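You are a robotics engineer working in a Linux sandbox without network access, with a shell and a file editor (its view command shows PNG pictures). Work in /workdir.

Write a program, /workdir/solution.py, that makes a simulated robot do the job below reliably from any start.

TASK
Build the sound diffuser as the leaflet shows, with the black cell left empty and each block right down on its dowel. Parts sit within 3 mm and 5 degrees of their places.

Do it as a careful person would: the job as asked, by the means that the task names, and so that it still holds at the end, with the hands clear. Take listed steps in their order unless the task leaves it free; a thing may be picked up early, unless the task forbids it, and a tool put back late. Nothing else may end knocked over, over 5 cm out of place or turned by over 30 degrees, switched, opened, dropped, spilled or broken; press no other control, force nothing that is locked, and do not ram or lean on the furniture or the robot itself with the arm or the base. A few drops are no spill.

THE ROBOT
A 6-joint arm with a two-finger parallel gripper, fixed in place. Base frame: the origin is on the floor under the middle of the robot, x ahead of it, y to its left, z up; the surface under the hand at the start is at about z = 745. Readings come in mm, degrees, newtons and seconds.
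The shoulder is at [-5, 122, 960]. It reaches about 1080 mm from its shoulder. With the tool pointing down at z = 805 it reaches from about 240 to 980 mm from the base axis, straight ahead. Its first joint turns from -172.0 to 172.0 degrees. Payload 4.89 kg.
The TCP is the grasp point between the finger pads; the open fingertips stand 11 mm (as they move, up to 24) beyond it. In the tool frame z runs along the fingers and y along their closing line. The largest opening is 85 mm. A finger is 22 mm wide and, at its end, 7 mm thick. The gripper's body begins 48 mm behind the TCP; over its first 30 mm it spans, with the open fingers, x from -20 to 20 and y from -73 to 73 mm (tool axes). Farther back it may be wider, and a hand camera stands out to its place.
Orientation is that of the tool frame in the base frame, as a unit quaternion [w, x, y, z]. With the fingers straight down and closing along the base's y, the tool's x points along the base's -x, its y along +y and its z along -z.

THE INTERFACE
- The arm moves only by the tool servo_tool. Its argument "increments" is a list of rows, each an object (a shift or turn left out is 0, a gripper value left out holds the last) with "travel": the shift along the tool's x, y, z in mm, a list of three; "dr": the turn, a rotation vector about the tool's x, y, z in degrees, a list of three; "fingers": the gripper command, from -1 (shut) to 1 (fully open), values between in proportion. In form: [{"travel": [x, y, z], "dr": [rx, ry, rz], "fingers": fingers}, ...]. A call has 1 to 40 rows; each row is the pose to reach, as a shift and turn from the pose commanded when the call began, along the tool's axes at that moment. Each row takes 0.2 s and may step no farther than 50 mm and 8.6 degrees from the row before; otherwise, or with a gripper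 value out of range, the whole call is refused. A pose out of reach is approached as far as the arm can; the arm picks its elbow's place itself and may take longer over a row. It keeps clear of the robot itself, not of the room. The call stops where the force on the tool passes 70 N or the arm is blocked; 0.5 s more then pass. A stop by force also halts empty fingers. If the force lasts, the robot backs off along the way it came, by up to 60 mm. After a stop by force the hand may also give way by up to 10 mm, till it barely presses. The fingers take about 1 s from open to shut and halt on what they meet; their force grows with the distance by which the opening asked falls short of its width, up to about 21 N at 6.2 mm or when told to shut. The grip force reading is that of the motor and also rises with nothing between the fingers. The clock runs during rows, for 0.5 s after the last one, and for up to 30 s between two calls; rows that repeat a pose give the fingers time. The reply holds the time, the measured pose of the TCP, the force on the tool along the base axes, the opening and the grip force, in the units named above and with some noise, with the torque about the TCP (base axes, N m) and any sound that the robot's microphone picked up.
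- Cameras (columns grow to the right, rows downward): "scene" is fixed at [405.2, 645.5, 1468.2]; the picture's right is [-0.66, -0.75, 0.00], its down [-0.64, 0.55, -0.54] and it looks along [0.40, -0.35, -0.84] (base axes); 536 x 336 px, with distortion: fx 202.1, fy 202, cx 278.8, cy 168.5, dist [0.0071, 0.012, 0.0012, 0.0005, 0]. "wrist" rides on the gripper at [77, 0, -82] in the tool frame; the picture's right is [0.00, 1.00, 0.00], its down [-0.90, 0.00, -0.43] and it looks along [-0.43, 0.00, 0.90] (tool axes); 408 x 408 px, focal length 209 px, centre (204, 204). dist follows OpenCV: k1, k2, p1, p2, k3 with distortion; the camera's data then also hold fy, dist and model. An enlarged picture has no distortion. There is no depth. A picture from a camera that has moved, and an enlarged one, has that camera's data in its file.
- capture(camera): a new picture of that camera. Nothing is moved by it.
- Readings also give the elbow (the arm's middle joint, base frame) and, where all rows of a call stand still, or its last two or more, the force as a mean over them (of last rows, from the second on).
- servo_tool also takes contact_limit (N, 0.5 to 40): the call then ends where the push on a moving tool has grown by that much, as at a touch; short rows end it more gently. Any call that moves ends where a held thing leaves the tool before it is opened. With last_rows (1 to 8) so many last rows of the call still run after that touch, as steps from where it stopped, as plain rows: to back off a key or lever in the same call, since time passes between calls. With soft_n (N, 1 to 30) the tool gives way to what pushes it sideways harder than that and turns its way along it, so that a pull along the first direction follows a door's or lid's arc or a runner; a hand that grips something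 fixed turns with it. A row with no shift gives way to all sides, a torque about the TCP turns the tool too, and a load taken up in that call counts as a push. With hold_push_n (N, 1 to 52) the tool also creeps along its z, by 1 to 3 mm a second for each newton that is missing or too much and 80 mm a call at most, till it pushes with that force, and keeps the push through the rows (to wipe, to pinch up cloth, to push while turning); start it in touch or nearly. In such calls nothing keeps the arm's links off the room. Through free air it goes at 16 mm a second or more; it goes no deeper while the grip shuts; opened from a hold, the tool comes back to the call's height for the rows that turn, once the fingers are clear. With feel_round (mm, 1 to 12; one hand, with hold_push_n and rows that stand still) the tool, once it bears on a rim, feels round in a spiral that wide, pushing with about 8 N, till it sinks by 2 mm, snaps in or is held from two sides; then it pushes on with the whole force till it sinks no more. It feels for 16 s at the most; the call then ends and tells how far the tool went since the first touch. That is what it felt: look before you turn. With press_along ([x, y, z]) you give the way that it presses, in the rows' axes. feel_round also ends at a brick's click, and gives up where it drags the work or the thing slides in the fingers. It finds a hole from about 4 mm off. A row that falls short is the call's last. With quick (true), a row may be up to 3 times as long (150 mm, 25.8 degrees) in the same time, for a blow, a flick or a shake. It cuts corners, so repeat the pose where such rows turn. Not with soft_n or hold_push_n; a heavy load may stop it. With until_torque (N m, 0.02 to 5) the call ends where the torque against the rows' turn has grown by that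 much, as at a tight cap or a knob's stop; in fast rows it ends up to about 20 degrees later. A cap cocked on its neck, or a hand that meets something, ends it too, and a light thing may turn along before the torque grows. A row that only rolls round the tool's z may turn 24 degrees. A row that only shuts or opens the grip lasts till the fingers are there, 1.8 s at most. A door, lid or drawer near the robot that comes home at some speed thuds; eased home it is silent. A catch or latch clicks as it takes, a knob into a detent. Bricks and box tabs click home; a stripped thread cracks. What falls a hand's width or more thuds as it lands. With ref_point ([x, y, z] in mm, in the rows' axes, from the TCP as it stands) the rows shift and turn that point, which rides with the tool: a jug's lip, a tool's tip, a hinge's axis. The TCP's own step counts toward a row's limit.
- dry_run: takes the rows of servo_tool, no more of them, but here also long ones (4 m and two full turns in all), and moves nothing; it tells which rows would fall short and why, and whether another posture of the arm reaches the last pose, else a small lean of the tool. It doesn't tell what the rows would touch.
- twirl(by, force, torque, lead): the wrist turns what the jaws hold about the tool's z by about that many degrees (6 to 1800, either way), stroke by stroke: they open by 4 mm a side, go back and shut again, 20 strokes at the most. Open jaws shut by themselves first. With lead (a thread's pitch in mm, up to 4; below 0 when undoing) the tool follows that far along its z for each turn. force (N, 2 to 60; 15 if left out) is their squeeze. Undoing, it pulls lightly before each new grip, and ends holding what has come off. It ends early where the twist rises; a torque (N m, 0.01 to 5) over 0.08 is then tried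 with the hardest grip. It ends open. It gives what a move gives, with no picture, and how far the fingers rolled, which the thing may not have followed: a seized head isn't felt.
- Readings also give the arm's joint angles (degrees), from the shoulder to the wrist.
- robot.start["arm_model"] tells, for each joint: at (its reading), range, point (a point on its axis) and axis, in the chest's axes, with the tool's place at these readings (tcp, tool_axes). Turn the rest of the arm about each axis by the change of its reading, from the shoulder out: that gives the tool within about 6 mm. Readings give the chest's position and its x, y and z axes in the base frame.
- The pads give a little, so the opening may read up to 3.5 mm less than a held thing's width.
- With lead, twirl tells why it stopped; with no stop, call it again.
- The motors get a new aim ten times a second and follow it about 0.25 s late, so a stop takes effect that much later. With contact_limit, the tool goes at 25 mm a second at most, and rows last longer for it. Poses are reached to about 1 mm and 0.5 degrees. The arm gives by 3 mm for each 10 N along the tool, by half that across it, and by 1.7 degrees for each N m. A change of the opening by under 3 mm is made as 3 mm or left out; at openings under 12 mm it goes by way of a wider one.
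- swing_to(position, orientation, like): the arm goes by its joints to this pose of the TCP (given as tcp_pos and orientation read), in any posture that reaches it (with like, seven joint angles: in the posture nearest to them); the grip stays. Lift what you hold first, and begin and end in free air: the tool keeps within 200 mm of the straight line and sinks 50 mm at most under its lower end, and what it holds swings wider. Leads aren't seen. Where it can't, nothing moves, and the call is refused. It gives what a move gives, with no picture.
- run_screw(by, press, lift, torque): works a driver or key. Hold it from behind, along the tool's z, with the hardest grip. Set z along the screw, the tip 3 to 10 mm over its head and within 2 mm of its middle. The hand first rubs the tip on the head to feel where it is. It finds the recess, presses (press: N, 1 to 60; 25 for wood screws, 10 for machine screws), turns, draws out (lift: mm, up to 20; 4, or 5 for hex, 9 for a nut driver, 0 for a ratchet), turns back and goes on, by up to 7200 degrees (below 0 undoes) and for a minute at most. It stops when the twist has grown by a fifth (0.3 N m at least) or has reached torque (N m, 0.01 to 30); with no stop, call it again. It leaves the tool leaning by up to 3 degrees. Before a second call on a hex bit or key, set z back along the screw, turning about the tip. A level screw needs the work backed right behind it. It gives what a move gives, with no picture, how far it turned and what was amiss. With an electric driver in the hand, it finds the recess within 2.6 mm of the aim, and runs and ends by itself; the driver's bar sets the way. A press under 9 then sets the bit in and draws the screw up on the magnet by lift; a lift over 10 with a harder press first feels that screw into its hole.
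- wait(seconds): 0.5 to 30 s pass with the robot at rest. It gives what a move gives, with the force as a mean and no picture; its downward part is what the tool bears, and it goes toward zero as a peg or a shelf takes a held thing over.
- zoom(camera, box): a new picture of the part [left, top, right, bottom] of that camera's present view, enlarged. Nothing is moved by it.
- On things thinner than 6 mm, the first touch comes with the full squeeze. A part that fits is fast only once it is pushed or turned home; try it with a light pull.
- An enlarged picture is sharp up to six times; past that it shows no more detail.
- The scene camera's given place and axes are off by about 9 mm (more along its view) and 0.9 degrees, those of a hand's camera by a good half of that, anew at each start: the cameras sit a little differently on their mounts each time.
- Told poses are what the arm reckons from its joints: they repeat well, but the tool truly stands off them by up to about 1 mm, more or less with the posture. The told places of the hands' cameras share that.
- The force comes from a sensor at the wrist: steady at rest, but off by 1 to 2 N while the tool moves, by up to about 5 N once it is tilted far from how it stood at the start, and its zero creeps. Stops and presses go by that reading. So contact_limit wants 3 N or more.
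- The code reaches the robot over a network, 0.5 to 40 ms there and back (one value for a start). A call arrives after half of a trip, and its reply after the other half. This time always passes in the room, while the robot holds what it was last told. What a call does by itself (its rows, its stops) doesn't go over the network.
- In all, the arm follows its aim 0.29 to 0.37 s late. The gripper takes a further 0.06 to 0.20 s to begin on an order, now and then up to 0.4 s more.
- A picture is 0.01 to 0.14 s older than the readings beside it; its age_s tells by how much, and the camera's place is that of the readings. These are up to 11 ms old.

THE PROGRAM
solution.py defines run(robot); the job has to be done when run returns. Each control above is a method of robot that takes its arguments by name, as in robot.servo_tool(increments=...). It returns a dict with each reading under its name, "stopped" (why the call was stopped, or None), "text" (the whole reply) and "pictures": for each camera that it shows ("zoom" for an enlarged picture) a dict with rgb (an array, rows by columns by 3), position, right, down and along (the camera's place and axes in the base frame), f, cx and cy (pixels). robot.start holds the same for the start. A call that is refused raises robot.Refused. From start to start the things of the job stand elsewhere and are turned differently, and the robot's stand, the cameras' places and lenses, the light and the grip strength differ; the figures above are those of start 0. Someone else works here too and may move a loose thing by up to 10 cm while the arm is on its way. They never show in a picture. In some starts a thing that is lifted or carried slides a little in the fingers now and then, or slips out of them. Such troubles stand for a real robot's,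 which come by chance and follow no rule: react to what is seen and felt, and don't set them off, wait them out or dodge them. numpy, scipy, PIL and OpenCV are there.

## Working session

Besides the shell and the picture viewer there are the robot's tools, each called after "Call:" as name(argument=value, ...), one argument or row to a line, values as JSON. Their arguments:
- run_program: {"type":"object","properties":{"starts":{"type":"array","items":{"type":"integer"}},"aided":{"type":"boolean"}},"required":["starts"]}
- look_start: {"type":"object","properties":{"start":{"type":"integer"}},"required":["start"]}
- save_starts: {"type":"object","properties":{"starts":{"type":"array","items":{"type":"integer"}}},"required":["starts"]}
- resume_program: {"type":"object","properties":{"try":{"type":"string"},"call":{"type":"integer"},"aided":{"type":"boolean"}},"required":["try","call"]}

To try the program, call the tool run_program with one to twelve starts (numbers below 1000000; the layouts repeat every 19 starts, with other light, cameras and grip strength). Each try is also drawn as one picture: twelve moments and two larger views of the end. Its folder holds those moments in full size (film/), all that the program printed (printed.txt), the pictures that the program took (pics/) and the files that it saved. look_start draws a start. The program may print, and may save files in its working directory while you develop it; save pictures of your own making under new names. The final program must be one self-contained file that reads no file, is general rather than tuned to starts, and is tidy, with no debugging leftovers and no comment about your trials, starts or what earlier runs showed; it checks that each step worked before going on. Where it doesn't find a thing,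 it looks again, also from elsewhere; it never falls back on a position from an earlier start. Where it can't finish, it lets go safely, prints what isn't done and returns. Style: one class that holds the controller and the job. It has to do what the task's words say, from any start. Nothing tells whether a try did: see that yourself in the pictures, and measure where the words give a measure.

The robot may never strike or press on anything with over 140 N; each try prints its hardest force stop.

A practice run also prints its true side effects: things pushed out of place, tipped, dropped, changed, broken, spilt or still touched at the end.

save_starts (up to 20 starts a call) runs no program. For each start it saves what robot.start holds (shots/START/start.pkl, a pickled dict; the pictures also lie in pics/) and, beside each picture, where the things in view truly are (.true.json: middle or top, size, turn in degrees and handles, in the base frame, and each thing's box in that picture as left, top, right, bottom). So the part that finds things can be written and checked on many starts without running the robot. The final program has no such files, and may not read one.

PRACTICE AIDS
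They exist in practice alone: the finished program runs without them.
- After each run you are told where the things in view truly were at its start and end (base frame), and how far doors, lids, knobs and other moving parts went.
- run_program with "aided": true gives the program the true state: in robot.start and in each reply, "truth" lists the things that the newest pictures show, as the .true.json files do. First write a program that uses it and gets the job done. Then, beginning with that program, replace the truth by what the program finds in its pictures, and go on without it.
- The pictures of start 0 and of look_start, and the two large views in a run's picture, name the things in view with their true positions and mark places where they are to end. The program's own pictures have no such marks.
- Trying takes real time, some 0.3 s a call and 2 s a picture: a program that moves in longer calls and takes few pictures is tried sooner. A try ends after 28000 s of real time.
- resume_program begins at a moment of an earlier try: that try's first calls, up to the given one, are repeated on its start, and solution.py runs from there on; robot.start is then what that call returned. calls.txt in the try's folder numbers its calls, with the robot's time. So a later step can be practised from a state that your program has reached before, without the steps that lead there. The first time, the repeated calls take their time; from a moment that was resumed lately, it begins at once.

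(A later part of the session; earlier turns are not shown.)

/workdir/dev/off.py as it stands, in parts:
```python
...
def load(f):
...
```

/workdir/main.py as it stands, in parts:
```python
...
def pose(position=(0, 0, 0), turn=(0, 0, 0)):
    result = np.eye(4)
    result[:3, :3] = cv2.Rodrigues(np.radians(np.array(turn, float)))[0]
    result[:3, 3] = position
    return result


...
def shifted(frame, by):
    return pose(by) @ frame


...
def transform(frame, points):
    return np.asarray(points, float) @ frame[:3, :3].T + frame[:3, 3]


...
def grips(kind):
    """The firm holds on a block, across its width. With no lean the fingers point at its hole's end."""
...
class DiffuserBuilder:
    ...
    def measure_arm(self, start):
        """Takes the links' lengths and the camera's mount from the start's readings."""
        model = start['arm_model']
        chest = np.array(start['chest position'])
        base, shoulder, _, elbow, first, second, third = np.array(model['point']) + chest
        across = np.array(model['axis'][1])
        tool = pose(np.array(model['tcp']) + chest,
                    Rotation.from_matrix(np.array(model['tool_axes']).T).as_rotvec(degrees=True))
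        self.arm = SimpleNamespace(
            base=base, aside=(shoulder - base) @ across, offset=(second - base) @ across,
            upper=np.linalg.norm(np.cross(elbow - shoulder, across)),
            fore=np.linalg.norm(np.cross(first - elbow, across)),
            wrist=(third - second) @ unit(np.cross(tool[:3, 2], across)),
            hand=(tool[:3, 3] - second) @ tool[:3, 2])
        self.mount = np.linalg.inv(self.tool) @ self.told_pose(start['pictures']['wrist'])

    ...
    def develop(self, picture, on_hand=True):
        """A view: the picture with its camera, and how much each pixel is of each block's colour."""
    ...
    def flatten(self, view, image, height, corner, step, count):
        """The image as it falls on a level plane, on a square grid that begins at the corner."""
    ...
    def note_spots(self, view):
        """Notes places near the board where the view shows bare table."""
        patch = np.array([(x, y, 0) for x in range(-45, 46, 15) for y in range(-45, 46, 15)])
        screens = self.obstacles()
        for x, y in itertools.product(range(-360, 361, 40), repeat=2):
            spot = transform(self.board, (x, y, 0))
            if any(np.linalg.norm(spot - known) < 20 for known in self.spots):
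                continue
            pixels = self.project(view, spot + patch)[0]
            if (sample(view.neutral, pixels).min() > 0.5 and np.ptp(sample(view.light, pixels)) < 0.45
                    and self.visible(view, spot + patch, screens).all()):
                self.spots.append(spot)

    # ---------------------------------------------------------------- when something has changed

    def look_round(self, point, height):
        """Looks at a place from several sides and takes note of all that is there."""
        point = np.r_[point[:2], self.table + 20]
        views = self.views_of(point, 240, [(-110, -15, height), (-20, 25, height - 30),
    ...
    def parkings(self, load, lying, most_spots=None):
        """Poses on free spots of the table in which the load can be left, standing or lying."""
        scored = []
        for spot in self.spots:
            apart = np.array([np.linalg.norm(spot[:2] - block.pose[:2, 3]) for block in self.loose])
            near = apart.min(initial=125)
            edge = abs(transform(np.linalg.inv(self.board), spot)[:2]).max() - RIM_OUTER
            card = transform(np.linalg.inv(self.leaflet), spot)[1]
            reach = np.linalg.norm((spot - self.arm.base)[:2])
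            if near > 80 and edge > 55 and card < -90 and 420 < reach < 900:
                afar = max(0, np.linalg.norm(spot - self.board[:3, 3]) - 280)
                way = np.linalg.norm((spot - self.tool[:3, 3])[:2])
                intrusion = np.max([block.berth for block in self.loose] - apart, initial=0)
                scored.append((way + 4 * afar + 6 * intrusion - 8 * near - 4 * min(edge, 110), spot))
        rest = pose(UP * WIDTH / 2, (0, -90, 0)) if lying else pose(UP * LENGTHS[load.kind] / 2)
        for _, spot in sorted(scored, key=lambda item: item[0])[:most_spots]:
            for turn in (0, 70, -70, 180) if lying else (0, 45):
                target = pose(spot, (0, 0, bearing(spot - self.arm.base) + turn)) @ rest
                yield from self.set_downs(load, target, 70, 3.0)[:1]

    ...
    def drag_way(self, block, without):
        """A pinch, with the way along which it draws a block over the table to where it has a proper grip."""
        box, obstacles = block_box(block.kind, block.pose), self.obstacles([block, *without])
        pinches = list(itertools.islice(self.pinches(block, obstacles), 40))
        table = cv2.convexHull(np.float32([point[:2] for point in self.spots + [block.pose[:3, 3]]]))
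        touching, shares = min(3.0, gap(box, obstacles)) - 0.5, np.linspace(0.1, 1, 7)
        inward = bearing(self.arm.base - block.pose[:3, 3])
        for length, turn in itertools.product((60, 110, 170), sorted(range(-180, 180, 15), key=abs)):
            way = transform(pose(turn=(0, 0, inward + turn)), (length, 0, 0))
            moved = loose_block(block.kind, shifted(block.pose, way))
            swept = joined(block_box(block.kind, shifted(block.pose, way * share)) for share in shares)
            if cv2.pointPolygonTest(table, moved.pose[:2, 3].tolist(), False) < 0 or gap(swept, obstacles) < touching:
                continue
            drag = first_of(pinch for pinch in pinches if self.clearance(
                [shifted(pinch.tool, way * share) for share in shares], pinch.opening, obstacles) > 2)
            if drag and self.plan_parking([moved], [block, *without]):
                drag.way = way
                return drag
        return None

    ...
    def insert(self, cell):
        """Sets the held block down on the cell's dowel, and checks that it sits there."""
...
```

View /workdir/runs/038_start111/film.png

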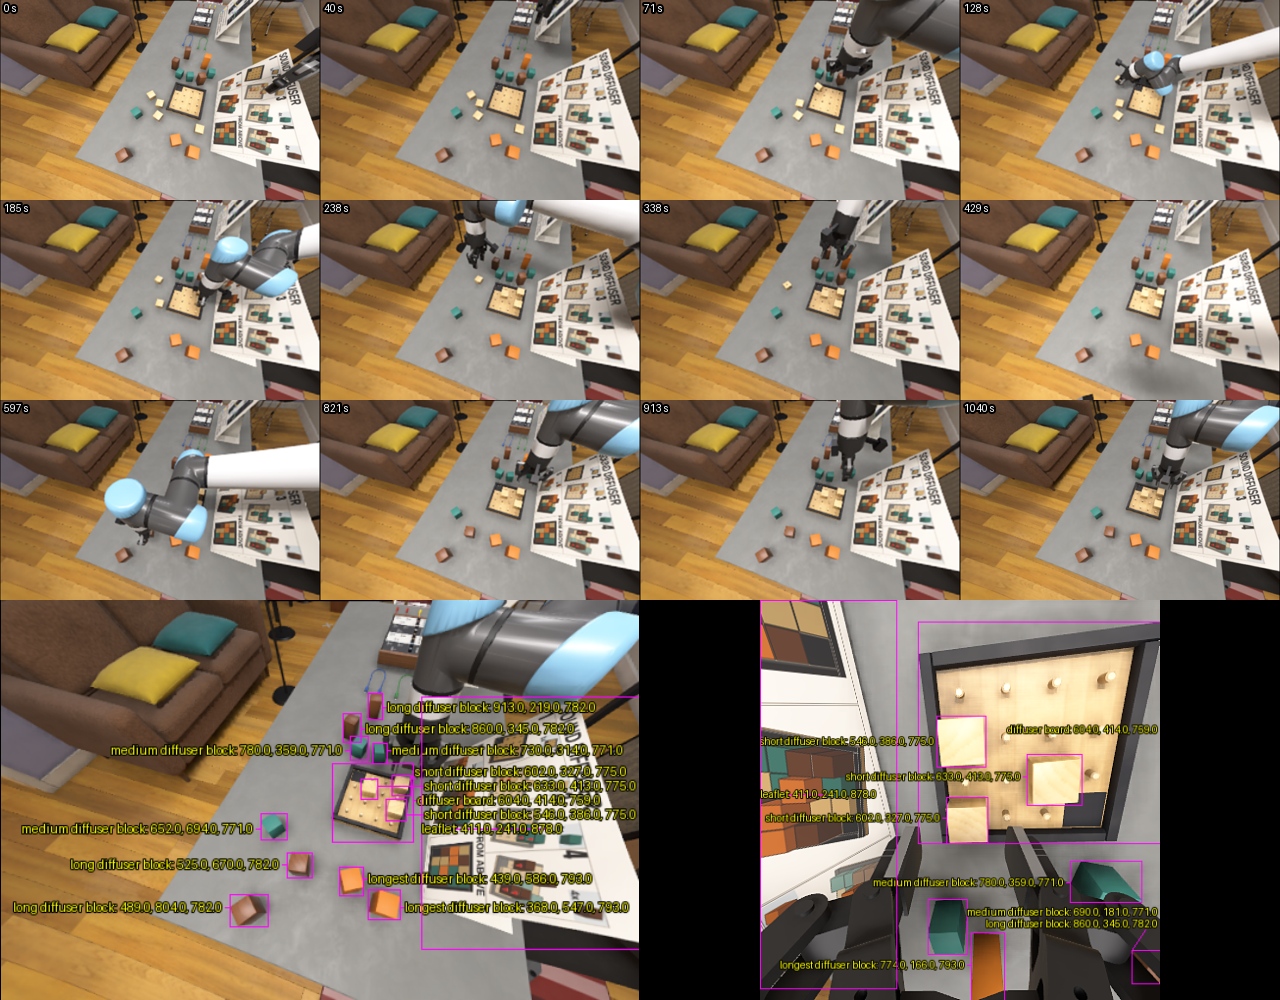

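```bash
cd /workdir && cat dev/off.py | head -60; ls runs/038_start111 | grep -c pkl; ls runs/038_start111 | grep pkl | tail -5; grep -n -i "park" runs/038_start111/log.txt | head -20
```

```text
"""Offline access to the states that the practice logger pickled."""
import pickle,glob,sys,json,numpy as np,cv2
sys.path.insert(0,'/workdir')
import main as M
from main import *
np.set_printoptions(suppress=True,precision=2,linewidth=200)
KIND={'short':0,'medium':1,'long':2,'longest':3}
def load(f):
    d=pickle.load(open(f,'rb')); b=object.__new__(M.DiffuserBuilder); vars(b).update(d['state'])
    if not hasattr(b,'failures'): b.failures=[]; b.amiss=None
    if not hasattr(b,'dice'):
        b.dice=np.random.default_rng(0); b.card_left=CARD_LEFT+8
        if b.leaflet is not None: b.leaflet=b.leaflet@pose((130,-3.5,0))
    if b.held is not None and not hasattr(b.held,'width'): b.held.width=40.0
    for k in b.loose: k.seen_from=None; k.berth=getattr(k,'berth',0.0); k.doubt=getattr(k,'doubt',5.0)
    pic=dict(d['picture']); pic['rgb']=cv2.imdecode(pic['rgb'],1)
    truth=[SimpleNamespace(kind=KIND[t['name'].split()[0]],pose=pose(t['centre'],(0,0,t['yaw'])),tilt=t['tilt'],raw=t) for t in d['truth'] or [] if 'block' in t['name']]
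    return b,pic,truth,d
def files(pat='*',who='*'): return sorted(glob.glob(f'/workdir/runs/{pat}/st_*_{who}.pkl'))
def draw(b,view,im,kind,frame,col=(0,255,0),s=1):
    h=half_size(kind); c=np.array(list(itertools.product((-1,1),repeat=3)))
    p=(b.project(view,transform(frame,c*h))[0]+.5)*s-.5
    for i in range(8):
        for j in range(i):
            if abs(c[i]-c[j]).sum()==2: cv2.line(im,tuple(np.int32(p[i]*16)),tuple(np.int32(p[j]*16)),col,1,cv2.LINE_AA,4)
def bgr(pic,s=1): return cv2.resize(np.ascontiguousarray(pic['rgb'][...,::-1]),None,fx=s,fy=s,interpolation=cv2.INTER_CUBIC)
177
st_415_look_round.pkl
st_417_look_round.pkl
st_419_look_round.pkl
st_421_approach.pkl
st_424_approach.pkl
55:[ 61  131.3] park (stand) -> None  cpu 0.4
163:[176  386.5] park (lie) -> None  cpu 3.9
243:[265  602.7] park (stand) -> None  cpu 0.4
```

```bash
cd /workdir/dev && cat > tbl.py <<'EOF'
import pickle,json,sys,numpy as np,cv2
sys.path.insert(0,'/workdir')
from main import *
tiles=[]
for s in range(19):
    st=pickle.load(open(f'../shots/{s}/start.pkl','rb'))
    tr=json.load(open(f'../shots/{s}/pics/000_scene.true.json'))['things']
    bd=[t for t in tr if 'board' in t['name']]
    lf=[t for t in tr if 'leaflet' in t['name']]
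    pic=st['pictures']['scene']
    b=object.__new__(DiffuserBuilder); b.tint=None; b.tool=np.eye(4); b.opening=85
    v=b.develop(pic,False)
    c=np.array(bd[0]['centre']) if bd else np.array([600,0,745.])
    step=5;count=300
    im=np.dstack([b.flatten(v,np.ascontiguousarray(v.rgb[...,k]),745,c[:2]-step*count/2,step,count) for k in range(3)])
    im=np.ascontiguousarray(np.clip(im,0,255).astype(np.uint8)[...,::-1])
    for r in (280,360): cv2.circle(im,(150,150),r//step,(0,255,255),1)
    p=(np.array([0,0])-c[:2])/step+150
    cv2.circle(im,tuple(np.int32(p)),5,(0,0,255),-1)
    im=im[::-1].copy()
    cv2.putText(im,str(s),(4,16),0,0.6,(255,255,255),2)
    tiles.append(im)
tiles.append(np.zeros_like(tiles[0]))
cv2.imwrite('tbl.png',np.vstack([np.hstack(tiles[i:i+5]) for i in range(0,20,5)]))
EOF
OMP_NUM_THREADS=1 python3 tbl.py
```

```text
(no output)
```

View /workdir/dev/tbl.png

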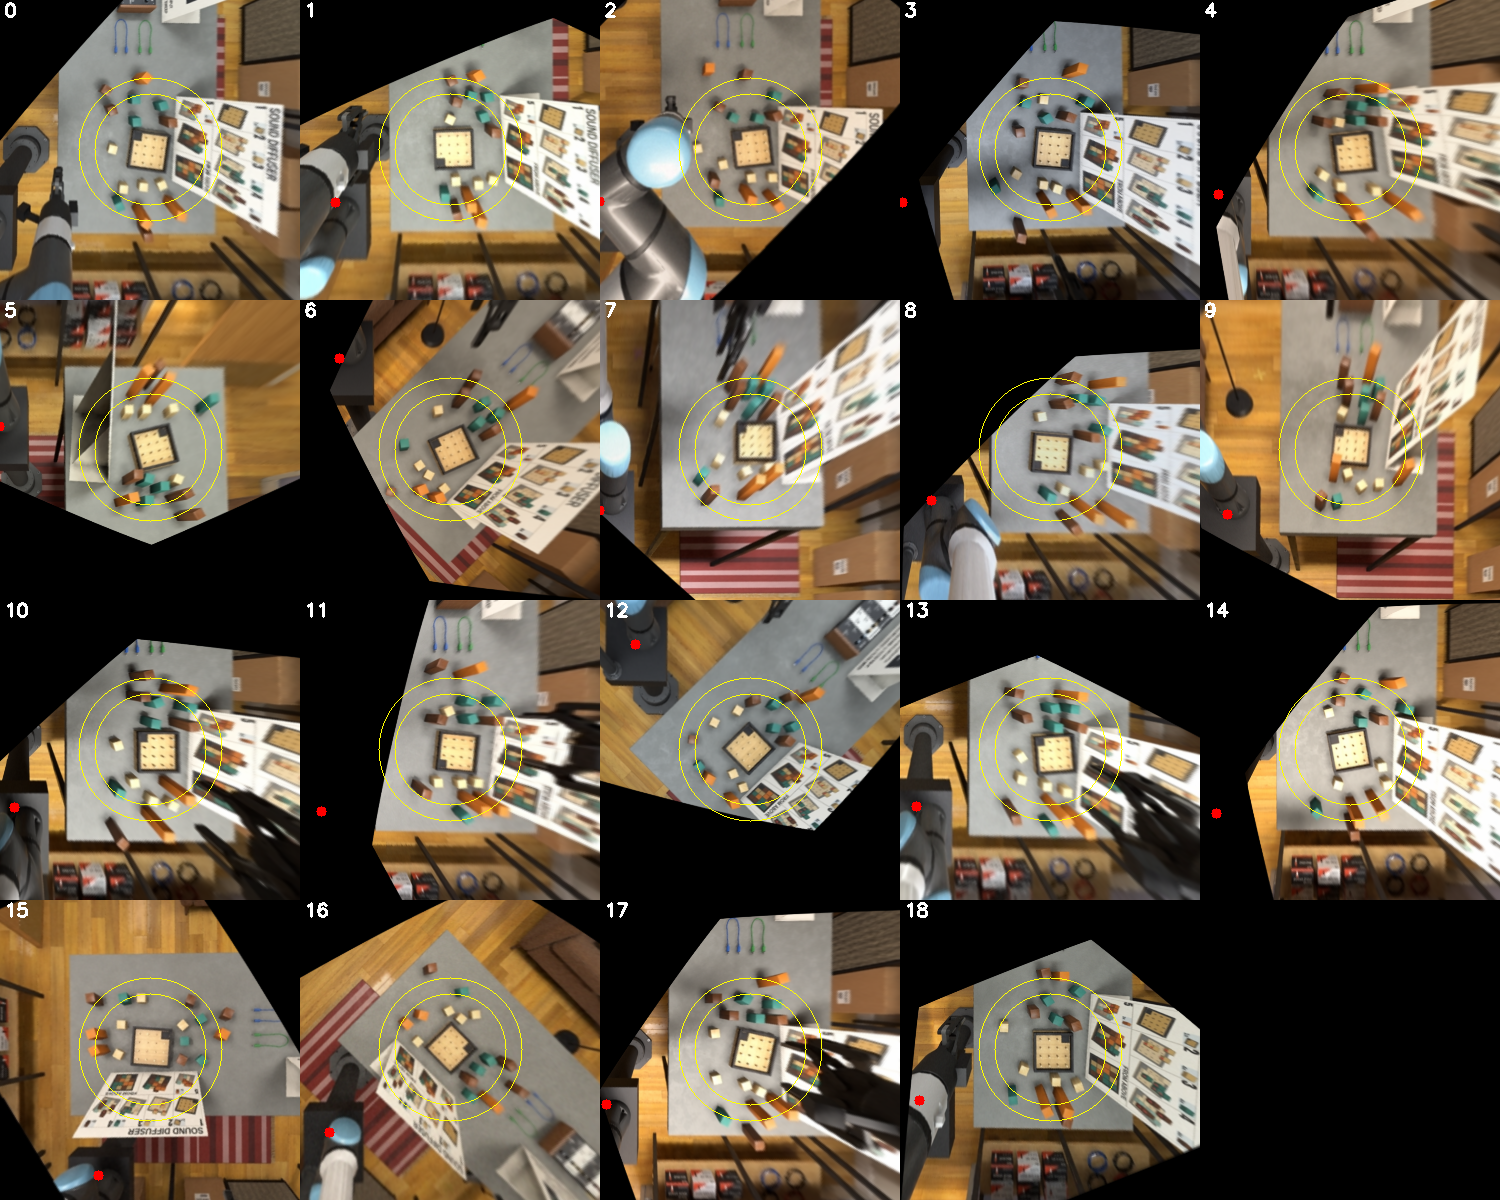

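```bash
cd /workdir && python3 - <<'EOF'
s=open('main.py').read()
old='''        """Poses on free spots of the table in which the load can be left, standing or lying."""
        scored = []
'''
new='''        """Poses on free spots well inside the table in which the load can be left, standing or lying."""
        scored, table = [], self.table_outline(self.board)
'''
assert old in s; s=s.replace(old,new)
old='''                way = np.linalg.norm((spot - self.tool[:3, 3])[:2])
                intrusion = np.max([block.berth for block in self.loose] - apart, initial=0)
                scored.append((way + 4 * afar + 6 * intrusion - 8 * near - 4 * min(edge, 110), spot))
'''
new='''                brink = max(0, 100 - cv2.pointPolygonTest(table, spot[:2].tolist(), True))
                way = np.linalg.norm((spot - self.tool[:3, 3])[:2])
                intrusion = np.max([block.berth for block in self.loose] - apart, initial=0)
                scored.append((way + 4 * afar + 7 * brink + 6 * intrusion - 8 * near - 4 * min(edge, 110), spot))
'''
assert old in s; s=s.replace(old,new)
old='''        table = cv2.convexHull(np.float32([point[:2] for point in self.spots + [block.pose[:3, 3]]]))
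'''
new='''        table = self.table_outline(block.pose)
'''
assert old in s; s=s.replace(old,new)
old='''                self.spots.append(spot)

'''
new='''                self.spots.append(spot)

    def table_outline(self, thing):
        """The polygon round the bare spots and the pose of a thing that rests on the table."""
        return cv2.convexHull(np.float32([point[:2] for point in self.spots + [thing[:3, 3]]]))

'''
assert s.count(old)==1; s=s.replace(old,new)
open('main.py','w').write(s)
EOF
cd dev && cat > pk.py <<'EOF'
from off import *
import importlib.util
spec=importlib.util.spec_from_file_location('old','main_v7.py'); O=importlib.util.module_from_spec(spec); spec.loader.exec_module(O)
import os
seen=set(); tiles=[]
for d in sorted(glob.glob('../runs/03[3-8]_*'))[::-1]+sorted(glob.glob('../runs/02*'))[::-1]:
    lay=int(d.split('start')[1])%19
    fs=sorted(glob.glob(d+'/st_*_approach.pkl'))
    if lay in seen or len(fs)<6: continue
    seen.add(lay)
    b,pic,truth,dd=load(fs[3])
    o=object.__new__(O.DiffuserBuilder); vars(o).update(vars(b))
    ld=[l for l in grips(0) if l.lean==0][0]
    im=np.full((300,300,3),255,np.uint8)
    inv=np.linalg.inv(shifted(b.leaflet,(b.board-b.leaflet)[:3,3]))
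    P=lambda p: tuple(np.int32(transform(inv,p)[:2]*(1,-1)/4+150))
    for sp in b.spots: cv2.circle(im,P(sp),1,(150,150,150),-1)
    for k in b.loose: cv2.circle(im,P(k.pose[:3,3]),6,(0,0,0),-1)
    cv2.circle(im,(150,150),24,(0,0,0),1); cv2.circle(im,P(b.arm.base),8,(255,0,255),-1)
    for obj,col,r in ((o,(0,0,255),7),(b,(0,170,0),4)):
        for i,t in enumerate(itertools.islice(obj.parkings(ld,False),0,6,2)): cv2.circle(im,P(t[:3,3]),r,col,2 if i==0 else 1)
    cv2.putText(im,str(lay),(4,16),0,0.6,(0,0,0),2); tiles.append(im)
while len(tiles)%5: tiles.append(np.zeros_like(tiles[0]))
cv2.imwrite('pk.png',np.vstack([np.hstack(tiles[i:i+5]) for i in range(0,len(tiles),5)]))
EOF
OMP_NUM_THREADS=1 python3 pk.py
```

```text
(no output)
```

View /workdir/dev/pk.png

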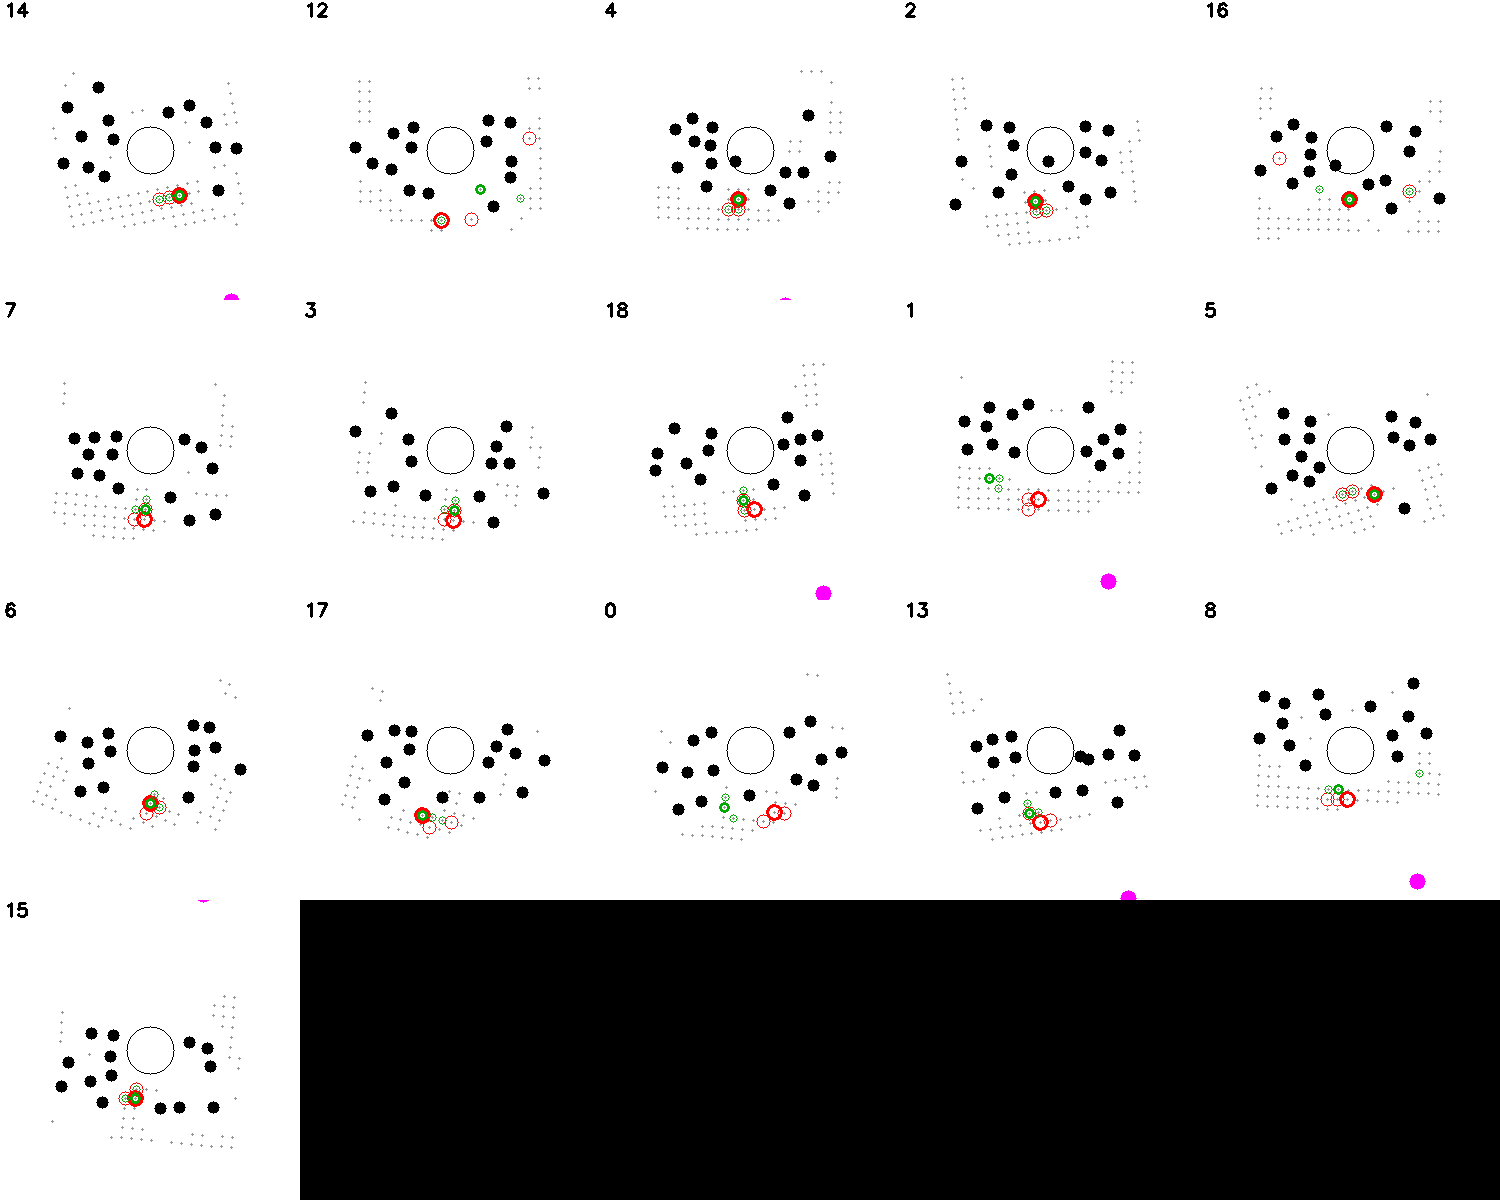

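```bash
cd /workdir && sed -i 's/4 \* afar + 7 \* brink/4 * afar + 5 * brink/' main.py && cp main.py dev/main_v8.py && cat dev/mk.sh && dev/mk.sh 0.3 3 7 && python3 -c "import ast;ast.parse(open('solution.py').read())" && cat dev/ev.sh dev/chk2.py
```

```text
#!/bin/bash
# mk.sh [forced drop probability] [most drops] [seed]
cd /workdir; (cat main.py; sed "s/FORCE_P/${1:-0}/; s/FORCE_N/${2:-3}/; s/FORCE_SEED/${3:-0}/g" dev/wrap.py) > solution.py; python3 -m py_compile solution.py
#!/bin/bash
# events of note in a run's log
grep -E "FORCED|left the tool|FLIP|find_fallen|look_round|park|drag|inspect_end|plan_move|regain|travel|GONE|lower.*False|is_seated.*False|check_board.*False|approach.*None|pick.*False|plan_step.*None|seems_lying|Error|card_left|survey|tilt [1-9][0-9]+$" $1/log.txt | sed -E 's/ +/ /g; s/cpu 0\.[0-9]//' | cut -c1-${2:-210}
"""End poses typed in from the tool's reply: name; board x y yaw; then 15 x 'x y z yaw' in the reply's order."""
import sys,numpy as np
sys.argv=sys.argv[:1]; from chk import check
K='short short medium short long short long medium medium longest medium longest long long longest'.split()
for l in sys.stdin:
    p=[x.split() for x in l.split(';')]
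    if len(p)<3: continue
    b=[float(x) for x in p[1]]; assert len(p)==17,(p[0],len(p))
    check(p[0][0],[('diffuser',[b[0],b[1],759],b[2])]+[(k,[float(x) for x in q[:3]],float(q[3])) for k,q in zip(K,p[2:])])
```

Call:
run_program(
  starts=[111,107,5031,5034,5039,5042],
  aided=true,
)

```text
start 111: the program ran to its end; ended at 793 s after 380 calls; force stops 0; side effects: none; picture: runs/039_start111/film.png
truly, at the start (base frame, mm): diffuser board middle [603.0, 414.0, 759.0], turned 134.0 degrees; short diffuser block middle [722.0, 582.0, 760.0], turned -85.0 degrees; short diffuser block middle [650.0, 562.0, 760.0], turned 139.0 degrees; medium diffuser block middle [780.0, 359.0, 771.0], turned 121.0 degrees; short diffuser block middle [590.0, 601.0, 760.0], turned 117.0 degrees; long diffuser block middle [676.0, 271.0, 782.0], turned 161.0 degrees; short diffuser block middle [435.0, 450.0, 760.0], turned 134.0 degrees; long diffuser block middle [860.0, 345.0, 782.0], turned 123.0 degrees; medium diffuser block middle [652.0, 694.0, 771.0], turned 100.0 degrees; medium diffuser block middle [730.0, 314.0, 771.0], turned 148.0 degrees; longest diffuser block middle [439.0, 586.0, 793.0], turned 164.0 degrees; medium diffuser block middle [690.0, 181.0, 771.0], turned 141.0 degrees; longest diffuser block middle [368.0, 547.0, 793.0], turned 44.0 degrees; long diffuser block middle [913.0, 219.0, 782.0], turned 53.0 degrees; long diffuser block middle [489.0, 804.0, 782.0], turned 9.0 degrees; longest diffuser block middle [774.0, 166.0, 793.0], turned 130.0 degrees
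truly, at the end (base frame, mm): diffuser board middle [603.0, 414.0, 759.0], turned 134.0 degrees; short diffuser block middle [602.0, 328.0, 775.0], turned -46.0 degrees; short diffuser block middle [633.0, 414.0, 775.0], turned 135.0 degrees; medium diffuser block middle [546.0, 444.0, 786.0], turned 44.0 degrees; short diffuser block middle [545.0, 386.0, 775.0], turned 44.0 degrees; long diffuser block middle [605.0, 501.0, 797.0], turned -136.0 degrees; short diffuser block middle [662.0, 442.0, 775.0], turned 43.0 degrees; long diffuser block middle [661.0, 384.0, 797.0], turned 134.0 degrees; medium diffuser block middle [574.0, 415.0, 786.0], turned 134.0 degrees; medium diffuser block middle [517.0, 416.0, 786.0], turned -136.0 degrees; longest diffuser block middle [604.0, 443.0, 808.0], turned 134.0 degrees; medium diffuser block middle [633.0, 472.0, 786.0], turned -46.0 degrees; longest diffuser block middle [631.0, 355.0, 808.0], turned 44.0 degrees; long diffuser block middle [573.0, 357.0, 797.0], turned 44.0 degrees; long diffuser block middle [575.0, 473.0, 797.0], turned -46.0 degrees; longest diffuser block middle [603.0, 386.0, 808.0], turned 43.0 degrees
The diffuser is built.

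start 107: the program ran to its end; ended at 755 s after 370 calls; force stops 0; side effects: none; picture: runs/039_start107/film.png
truly, at the start (base frame, mm): diffuser board middle [575.0, -529.0, 759.0], turned -135.0 degrees; short diffuser block middle [515.0, -342.0, 760.0], turned 59.0 degrees; short diffuser block middle [399.0, -402.0, 760.0], turned -117.0 degrees; medium diffuser block middle [690.0, -428.0, 771.0], turned -102.0 degrees; short diffuser block middle [496.0, -655.0, 760.0], turned -157.0 degrees; long diffuser block middle [741.0, -490.0, 782.0], turned -127.0 degrees; short diffuser block middle [546.0, -722.0, 760.0], turned 109.0 degrees; long diffuser block middle [580.0, -299.0, 782.0], turned -173.0 degrees; medium diffuser block middle [325.0, -616.0, 771.0], turned -51.0 degrees; medium diffuser block middle [690.0, -309.0, 771.0], turned -122.0 degrees; longest diffuser block middle [366.0, -666.0, 793.0], turned 63.0 degrees; medium diffuser block middle [784.0, -419.0, 771.0], turned -148.0 degrees; longest diffuser block middle [479.0, -774.0, 793.0], turned -165.0 degrees; long diffuser block middle [759.0, -276.0, 782.0], turned -161.0 degrees; long diffuser block middle [291.0, -488.0, 782.0], turned -95.0 degrees; longest diffuser block middle [851.0, -272.0, 793.0], turned 141.0 degrees
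truly, at the end (base frame, mm): diffuser board middle [574.0, -529.0, 759.0], turned -135.0 degrees; short diffuser block middle [545.0, -470.0, 775.0], turned 135.0 degrees; short diffuser block middle [574.0, -499.0, 775.0], turned -135.0 degrees; medium diffuser block middle [575.0, -558.0, 786.0], turned -135.0 degrees; short diffuser block middle [603.0, -586.0, 775.0], turned -135.0 degrees; long diffuser block middle [603.0, -471.0, 797.0], turned -135.0 degrees; short diffuser block middle [661.0, -529.0, 775.0], turned 135.0 degrees; long diffuser block middle [488.0, -529.0, 797.0], turned 135.0 degrees; medium diffuser block middle [516.0, -500.0, 786.0], turned -45.0 degrees; medium diffuser block middle [545.0, -586.0, 786.0], turned 135.0 degrees; longest diffuser block middle [632.0, -499.0, 808.0], turned 135.0 degrees; medium diffuser block middle [574.0, -615.0, 786.0], turned -135.0 degrees; longest diffuser block middle [604.0, -529.0, 808.0], turned 135.0 degrees; long diffuser block middle [517.0, -558.0, 797.0], turned 135.0 degrees; long diffuser block middle [632.0, -558.0, 797.0], turned -135.0 degrees; longest diffuser block middle [545.0, -529.0, 808.0], turned 135.0 degrees
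The diffuser is built.

start 5031: the program ran to its end; ended at 824 s after 388 calls; force stops 0; side effects: none; picture: runs/039_start5031/film.png
truly, at the start (base frame, mm): diffuser board middle [260.0, 629.0, 759.0], turned 176.0 degrees; short diffuser block middle [410.0, 732.0, 760.0], turned 42.0 degrees; short diffuser block middle [215.0, 862.0, 760.0], turned 179.0 degrees; medium diffuser block middle [417.0, 657.0, 771.0], turned -178.0 degrees; short diffuser block middle [119.0, 737.0, 760.0], turned -93.0 degrees; long diffuser block middle [405.0, 573.0, 782.0], turned -26.0 degrees; short diffuser block middle [103.0, 596.0, 760.0], turned 151.0 degrees; long diffuser block middle [447.0, 839.0, 782.0], turned 157.0 degrees; medium diffuser block middle [138.0, 857.0, 771.0], turned -170.0 degrees; medium diffuser block middle [495.0, 757.0, 771.0], turned -147.0 degrees; longest diffuser block middle [17.0, 690.0, 793.0], turned -163.0 degrees; medium diffuser block middle [497.0, 566.0, 771.0], turned -139.0 degrees; longest diffuser block middle [28.0, 617.0, 793.0], turned -64.0 degrees; long diffuser block middle [610.0, 778.0, 782.0], turned 156.0 degrees; long diffuser block middle [1.0, 851.0, 782.0], turned 8.0 degrees; longest diffuser block middle [585.0, 684.0, 793.0], turned 61.0 degrees
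truly, at the end (base frame, mm): diffuser board middle [260.0, 629.0, 759.0], turned 176.0 degrees; short diffuser block middle [235.0, 569.0, 775.0], turned 86.0 degrees; short diffuser block middle [282.0, 648.0, 775.0], turned 86.0 degrees; medium diffuser block middle [195.0, 572.0, 786.0], turned -95.0 degrees; short diffuser block middle [317.0, 563.0, 775.0], turned -95.0 degrees; long diffuser block middle [323.0, 644.0, 797.0], turned -4.0 degrees; short diffuser block middle [286.0, 689.0, 775.0], turned -94.0 degrees; long diffuser block middle [204.0, 695.0, 797.0], turned 86.0 degrees; medium diffuser block middle [198.0, 613.0, 786.0], turned 85.0 degrees; medium diffuser block middle [238.0, 610.0, 786.0], turned -94.0 degrees; longest diffuser block middle [241.0, 651.0, 808.0], turned 176.0 degrees; medium diffuser block middle [245.0, 692.0, 786.0], turned -94.0 degrees; longest diffuser block middle [279.0, 607.0, 808.0], turned -4.0 degrees; long diffuser block middle [200.0, 654.0, 797.0], turned -4.0 degrees; long diffuser block middle [276.0, 566.0, 797.0], turned -5.0 degrees; longest diffuser block middle [320.0, 604.0, 808.0], turned -4.0 degrees
The diffuser is built.

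start 5034: the program ran to its end; ended at 793 s after 368 calls; force stops 0; side effects: none; picture: runs/039_start5034/film.png
truly, at the start (base frame, mm): diffuser board middle [655.0, 251.0, 759.0], turned -180.0 degrees; short diffuser block middle [416.0, 372.0, 760.0], turned 178.0 degrees; short diffuser block middle [511.0, 168.0, 760.0], turned -112.0 degrees; medium diffuser block middle [664.0, 415.0, 771.0], turned -113.0 degrees; short diffuser block middle [665.0, 115.0, 760.0], turned -90.0 degrees; long diffuser block middle [733.0, 402.0, 782.0], turned -72.0 degrees; short diffuser block middle [772.0, 91.0, 760.0], turned -71.0 degrees; long diffuser block middle [552.0, 456.0, 782.0], turned -85.0 degrees; medium diffuser block middle [457.0, 49.0, 771.0], turned 8.0 degrees; medium diffuser block middle [621.0, 507.0, 771.0], turned -59.0 degrees; longest diffuser block middle [596.0, 52.0, 793.0], turned -63.0 degrees; medium diffuser block middle [764.0, 547.0, 771.0], turned 135.0 degrees; longest diffuser block middle [683.0, 47.0, 793.0], turned -107.0 degrees; long diffuser block middle [601.0, 636.0, 782.0], turned 13.0 degrees; long diffuser block middle [692.0, -20.0, 782.0], turned 74.0 degrees; longest diffuser block middle [668.0, 622.0, 793.0], turned 0.0 degrees
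truly, at the end (base frame, mm): diffuser board middle [655.0, 251.0, 759.0], turned -180.0 degrees; short diffuser block middle [634.0, 190.0, 775.0], turned 92.0 degrees; short diffuser block middle [676.0, 272.0, 775.0], turned -90.0 degrees; medium diffuser block middle [594.0, 231.0, 786.0], turned -180.0 degrees; short diffuser block middle [717.0, 190.0, 775.0], turned -180.0 degrees; long diffuser block middle [716.0, 272.0, 797.0], turned -89.0 degrees; short diffuser block middle [676.0, 313.0, 775.0], turned 1.0 degrees; long diffuser block middle [593.0, 312.0, 797.0], turned -89.0 degrees; medium diffuser block middle [594.0, 190.0, 786.0], turned -90.0 degrees; medium diffuser block middle [634.0, 231.0, 786.0], turned 0.0 degrees; longest diffuser block middle [717.0, 231.0, 808.0], turned 1.0 degrees; medium diffuser block middle [634.0, 313.0, 786.0], turned -180.0 degrees; longest diffuser block middle [676.0, 231.0, 808.0], turned -180.0 degrees; long diffuser block middle [593.0, 271.0, 797.0], turned 90.0 degrees; long diffuser block middle [675.0, 189.0, 797.0], turned 90.0 degrees; longest diffuser block middle [635.0, 272.0, 808.0], turned -89.0 degrees
The diffuser is built.

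start 5039: the program ran to its end; ended at 862 s after 397 calls; force stops 0; side effects: none; picture: runs/039_start5039/film.png
truly, at the start (base frame, mm): diffuser board middle [659.0, 224.0, 759.0], turned -84.0 degrees; short diffuser block middle [583.0, 371.0, 760.0], turned -104.0 degrees; short diffuser block middle [509.0, 121.0, 760.0], turned -121.0 degrees; medium diffuser block middle [655.0, 382.0, 771.0], turned -88.0 degrees; short diffuser block middle [589.0, 70.0, 760.0], turned -90.0 degrees; long diffuser block middle [727.0, 384.0, 782.0], turned -87.0 degrees; short diffuser block middle [753.0, 50.0, 760.0], turned -89.0 degrees; long diffuser block middle [491.0, 378.0, 782.0], turned -100.0 degrees; medium diffuser block middle [469.0, 40.0, 771.0], turned 148.0 degrees; medium diffuser block middle [662.0, 449.0, 771.0], turned -105.0 degrees; longest diffuser block middle [602.0, -1.0, 793.0], turned 19.0 degrees; medium diffuser block middle [755.0, 470.0, 771.0], turned -86.0 degrees; longest diffuser block middle [829.0, 10.0, 793.0], turned -61.0 degrees; long diffuser block middle [552.0, 503.0, 782.0], turned -122.0 degrees; long diffuser block middle [676.0, -99.0, 782.0], turned -142.0 degrees; longest diffuser block middle [701.0, 529.0, 793.0], turned -7.0 degrees
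truly, at the end (base frame, mm): diffuser board middle [659.0, 224.0, 759.0], turned -84.0 degrees; short diffuser block middle [636.0, 242.0, 775.0], turned 96.0 degrees; short diffuser block middle [723.0, 211.0, 775.0], turned -83.0 degrees; medium diffuser block middle [727.0, 170.0, 786.0], turned -83.0 degrees; short diffuser block middle [714.0, 292.0, 775.0], turned -174.0 degrees; long diffuser block middle [605.0, 157.0, 797.0], turned -173.0 degrees; short diffuser block middle [596.0, 238.0, 775.0], turned -84.0 degrees; long diffuser block middle [632.0, 283.0, 797.0], turned -84.0 degrees; medium diffuser block middle [682.0, 206.0, 786.0], turned -83.0 degrees; medium diffuser block middle [687.0, 165.0, 786.0], turned -84.0 degrees; longest diffuser block middle [641.0, 201.0, 808.0], turned 96.0 degrees; medium diffuser block middle [601.0, 197.0, 786.0], turned -83.0 degrees; longest diffuser block middle [672.0, 287.0, 808.0], turned 6.0 degrees; long diffuser block middle [718.0, 251.0, 797.0], turned -173.0 degrees; long diffuser block middle [646.0, 161.0, 797.0], turned -84.0 degrees; longest diffuser block middle [678.0, 247.0, 808.0], turned -84.0 degrees
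The diffuser is built.

start 5042: the program ran to its end; ended at 759 s after 366 calls; force stops 0; side effects: none; picture: runs/039_start5042/film.png
truly, at the start (base frame, mm): diffuser board middle [758.0, 303.0, 759.0], turned -91.0 degrees; short diffuser block middle [595.0, 418.0, 760.0], turned -29.0 degrees; short diffuser block middle [574.0, 209.0, 760.0], turned -119.0 degrees; medium diffuser block middle [729.0, 452.0, 771.0], turned -47.0 degrees; short diffuser block middle [704.0, 151.0, 760.0], turned -69.0 degrees; long diffuser block middle [804.0, 439.0, 782.0], turned -105.0 degrees; short diffuser block middle [810.0, 166.0, 760.0], turned 97.0 degrees; long diffuser block middle [644.0, 497.0, 782.0], turned -93.0 degrees; medium diffuser block middle [486.0, 125.0, 771.0], turned 47.0 degrees; medium diffuser block middle [723.0, 548.0, 771.0], turned -86.0 degrees; longest diffuser block middle [699.0, 50.0, 793.0], turned -97.0 degrees; medium diffuser block middle [791.0, 528.0, 771.0], turned 91.0 degrees; longest diffuser block middle [781.0, 98.0, 793.0], turned -95.0 degrees; long diffuser block middle [645.0, 588.0, 782.0], turned -142.0 degrees; long diffuser block middle [519.0, 25.0, 782.0], turned -179.0 degrees; longest diffuser block middle [783.0, 609.0, 793.0], turned -101.0 degrees
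truly, at the end (base frame, mm): diffuser board middle [758.0, 303.0, 759.0], turned -91.0 degrees; short diffuser block middle [819.0, 282.0, 775.0], turned -90.0 degrees; short diffuser block middle [737.0, 323.0, 775.0], turned -90.0 degrees; medium diffuser block middle [696.0, 283.0, 786.0], turned -90.0 degrees; short diffuser block middle [697.0, 324.0, 775.0], turned -91.0 degrees; long diffuser block middle [738.0, 365.0, 797.0], turned -90.0 degrees; short diffuser block middle [821.0, 363.0, 775.0], turned 91.0 degrees; long diffuser block middle [737.0, 242.0, 797.0], turned 180.0 degrees; medium diffuser block middle [778.0, 283.0, 786.0], turned 90.0 degrees; medium diffuser block middle [778.0, 241.0, 786.0], turned 0.0 degrees; longest diffuser block middle [778.0, 323.0, 808.0], turned 0.0 degrees; medium diffuser block middle [819.0, 241.0, 786.0], turned 89.0 degrees; longest diffuser block middle [738.0, 282.0, 808.0], turned -90.0 degrees; long diffuser block middle [820.0, 322.0, 797.0], turned -1.0 degrees; long diffuser block middle [696.0, 242.0, 797.0], turned -90.0 degrees; longest diffuser block middle [779.0, 364.0, 808.0], turned 179.0 degrees
The diffuser is built.
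```

```bash
cd /workdir/dev && OMP_NUM_THREADS=1 python3 chk.py ../runs/039_*; for r in ../runs/039_*; do echo $r forced $(grep -c FORCED $r/log.txt) left $(grep -c "left the tool" $r/log.txt) parks $(grep -c " park " $r/log.txt); done; sed -n 1,60p chk.py
```

```text
039_start107 right cells 15 of 15 worst xy 1.0 z 0.0 yaw 0 quarter 2
039_start111 right cells 15 of 15 worst xy 1.1 z 0.0 yaw 1 quarter 2
039_start5031 right cells 15 of 15 worst xy 1.3 z 0.0 yaw 1 quarter 2
039_start5034 right cells 15 of 15 worst xy 0.7 z 0.0 yaw 2 quarter 2
039_start5039 right cells 15 of 15 worst xy 1.2 z 0.0 yaw 1 quarter 2
039_start5042 right cells 15 of 15 worst xy 1.2 z 0.0 yaw 2 quarter 2
../runs/039_start107 forced 3 left 2 parks 2
../runs/039_start111 forced 3 left 2 parks 3
../runs/039_start5031 forced 3 left 0 parks 7
../runs/039_start5034 forced 3 left 0 parks 6
../runs/039_start5039 forced 3 left 2 parks 5
../runs/039_start5042 forced 3 left 0 parks 4
"""End poses against the map. Arguments: aided run folders, or '-' for 'truly, at the end' lines on stdin."""
import sys,re,glob,pickle,numpy as np
KIND={'short':0,'medium':1,'long':2,'longest':3}
MAP=np.array([[2,1,0,-1],[2,3,0,2],[1,1,3,3],[1,0,2,0]])   # as the leaflet shows it from above: rows down, columns right
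def check(name,things):
    board=[t for t in things if t[0]=='diffuser'][0]; blocks=[t for t in things if t[0]!='diffuser']
    best=None
    for q in range(4):
        a=np.radians(board[2]+90*q); R=np.array([[np.cos(a),-np.sin(a)],[np.sin(a),np.cos(a)]])
        errs=[];cells=set()
        for n,c,yaw in blocks:
            p=(np.array(c[:2])-board[1][:2])@R; col=int(round(p[0]/41+1.5)); row=int(round(1.5-p[1]/41))
            if not(0<=col<4 and 0<=row<4) or MAP[row,col]!=KIND[n]: continue
            cells.add((row,col))
            errs.append((np.hypot(p[0]-(col-1.5)*41,p[1]-(1.5-row)*41),abs(c[2]-775-11*KIND[n]),abs((yaw-board[2]+45)%90-45)))
        if best is None or len(cells)>best[0]: best=(len(cells),np.max(errs,0) if errs else None,q)
    print(name,'right cells',best[0],'of',len(blocks),'worst xy %.1f z %.1f yaw %.0f'%tuple(best[1]),'quarter',best[2])
for arg in sys.argv[1:]:
    if arg=='-':
        for i,l in enumerate(sys.stdin):
            t=[(n,[float(x) for x in c.split(',')],float(y)) for n,c,y in re.findall(r'(\w+) (?:diffuser block|board) middle \[([^\]]*)\], turned (-?[\d.]+)',l)]
            if t: check(l.split()[0],t)
    else:
        d=pickle.load(open(sorted(glob.glob(arg+'/st_*'))[-1],'rb'))
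        if d['truth']: check(arg.split('/')[-1],[(t['name'].split()[0],t['centre'],t['yaw']) for t in d['truth'] if 'diffuser' in t['name']])
```

```bash
cd /workdir && cp main.py solution.py && awk 'length>120{print FILENAME": "FNR}' solution.py; python3 -m pyflakes solution.py 2>&1 | head; python3 - <<'EOF'
import ast,re
s=open('solution.py').read(); t=ast.parse(s)
names=[n.name for n in ast.walk(t) if isinstance(n,ast.FunctionDef)]
names+=[x.id for n in t.body if isinstance(n,ast.Assign) for tg in n.targets for x in ast.walk(tg) if isinstance(x,ast.Name)]
print('unused:',[n for n in names if len(re.findall(r'\b'+n+r'\b',s))<2])
print('prints:',re.findall(r'print\(.*',s)); print('open/truth:',re.findall(r'\bopen\(|truth|pickle|imwrite',s))
print([l for l in s.splitlines() if l.strip().startswith('#') and '---' not in l])
EOF
md5sum solution.py
```

```text
python3.13: No module named pyflakes
unused: ['run', '__init__']
prints: ["print(f'Not done: {undone}.' if undone else 'The diffuser is built.')"]
open/truth: []
["# The blocks, in the order of the leaflet's steps: cream, teal, brown and orange.", '# The board; heights count from the table.', "# The leaflet: its frame is on the table, under the map's middle in the plane of the leaning card.", "# The fingers' openings: the most, to go round a block, and by how much they open to let go of one.", '# How far to either side of the board the table is surveyed, and how tall an unseen thing may be.', '# Points on the three faces and nine edges that a cube shows to an eye beyond its corner (1, 1, 1).', "# How a held block may shift between the pads, in the tool's axes: straight out, or swinging as well."]
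ae07e36abf98b083893057ecc578c794  solution.py
```

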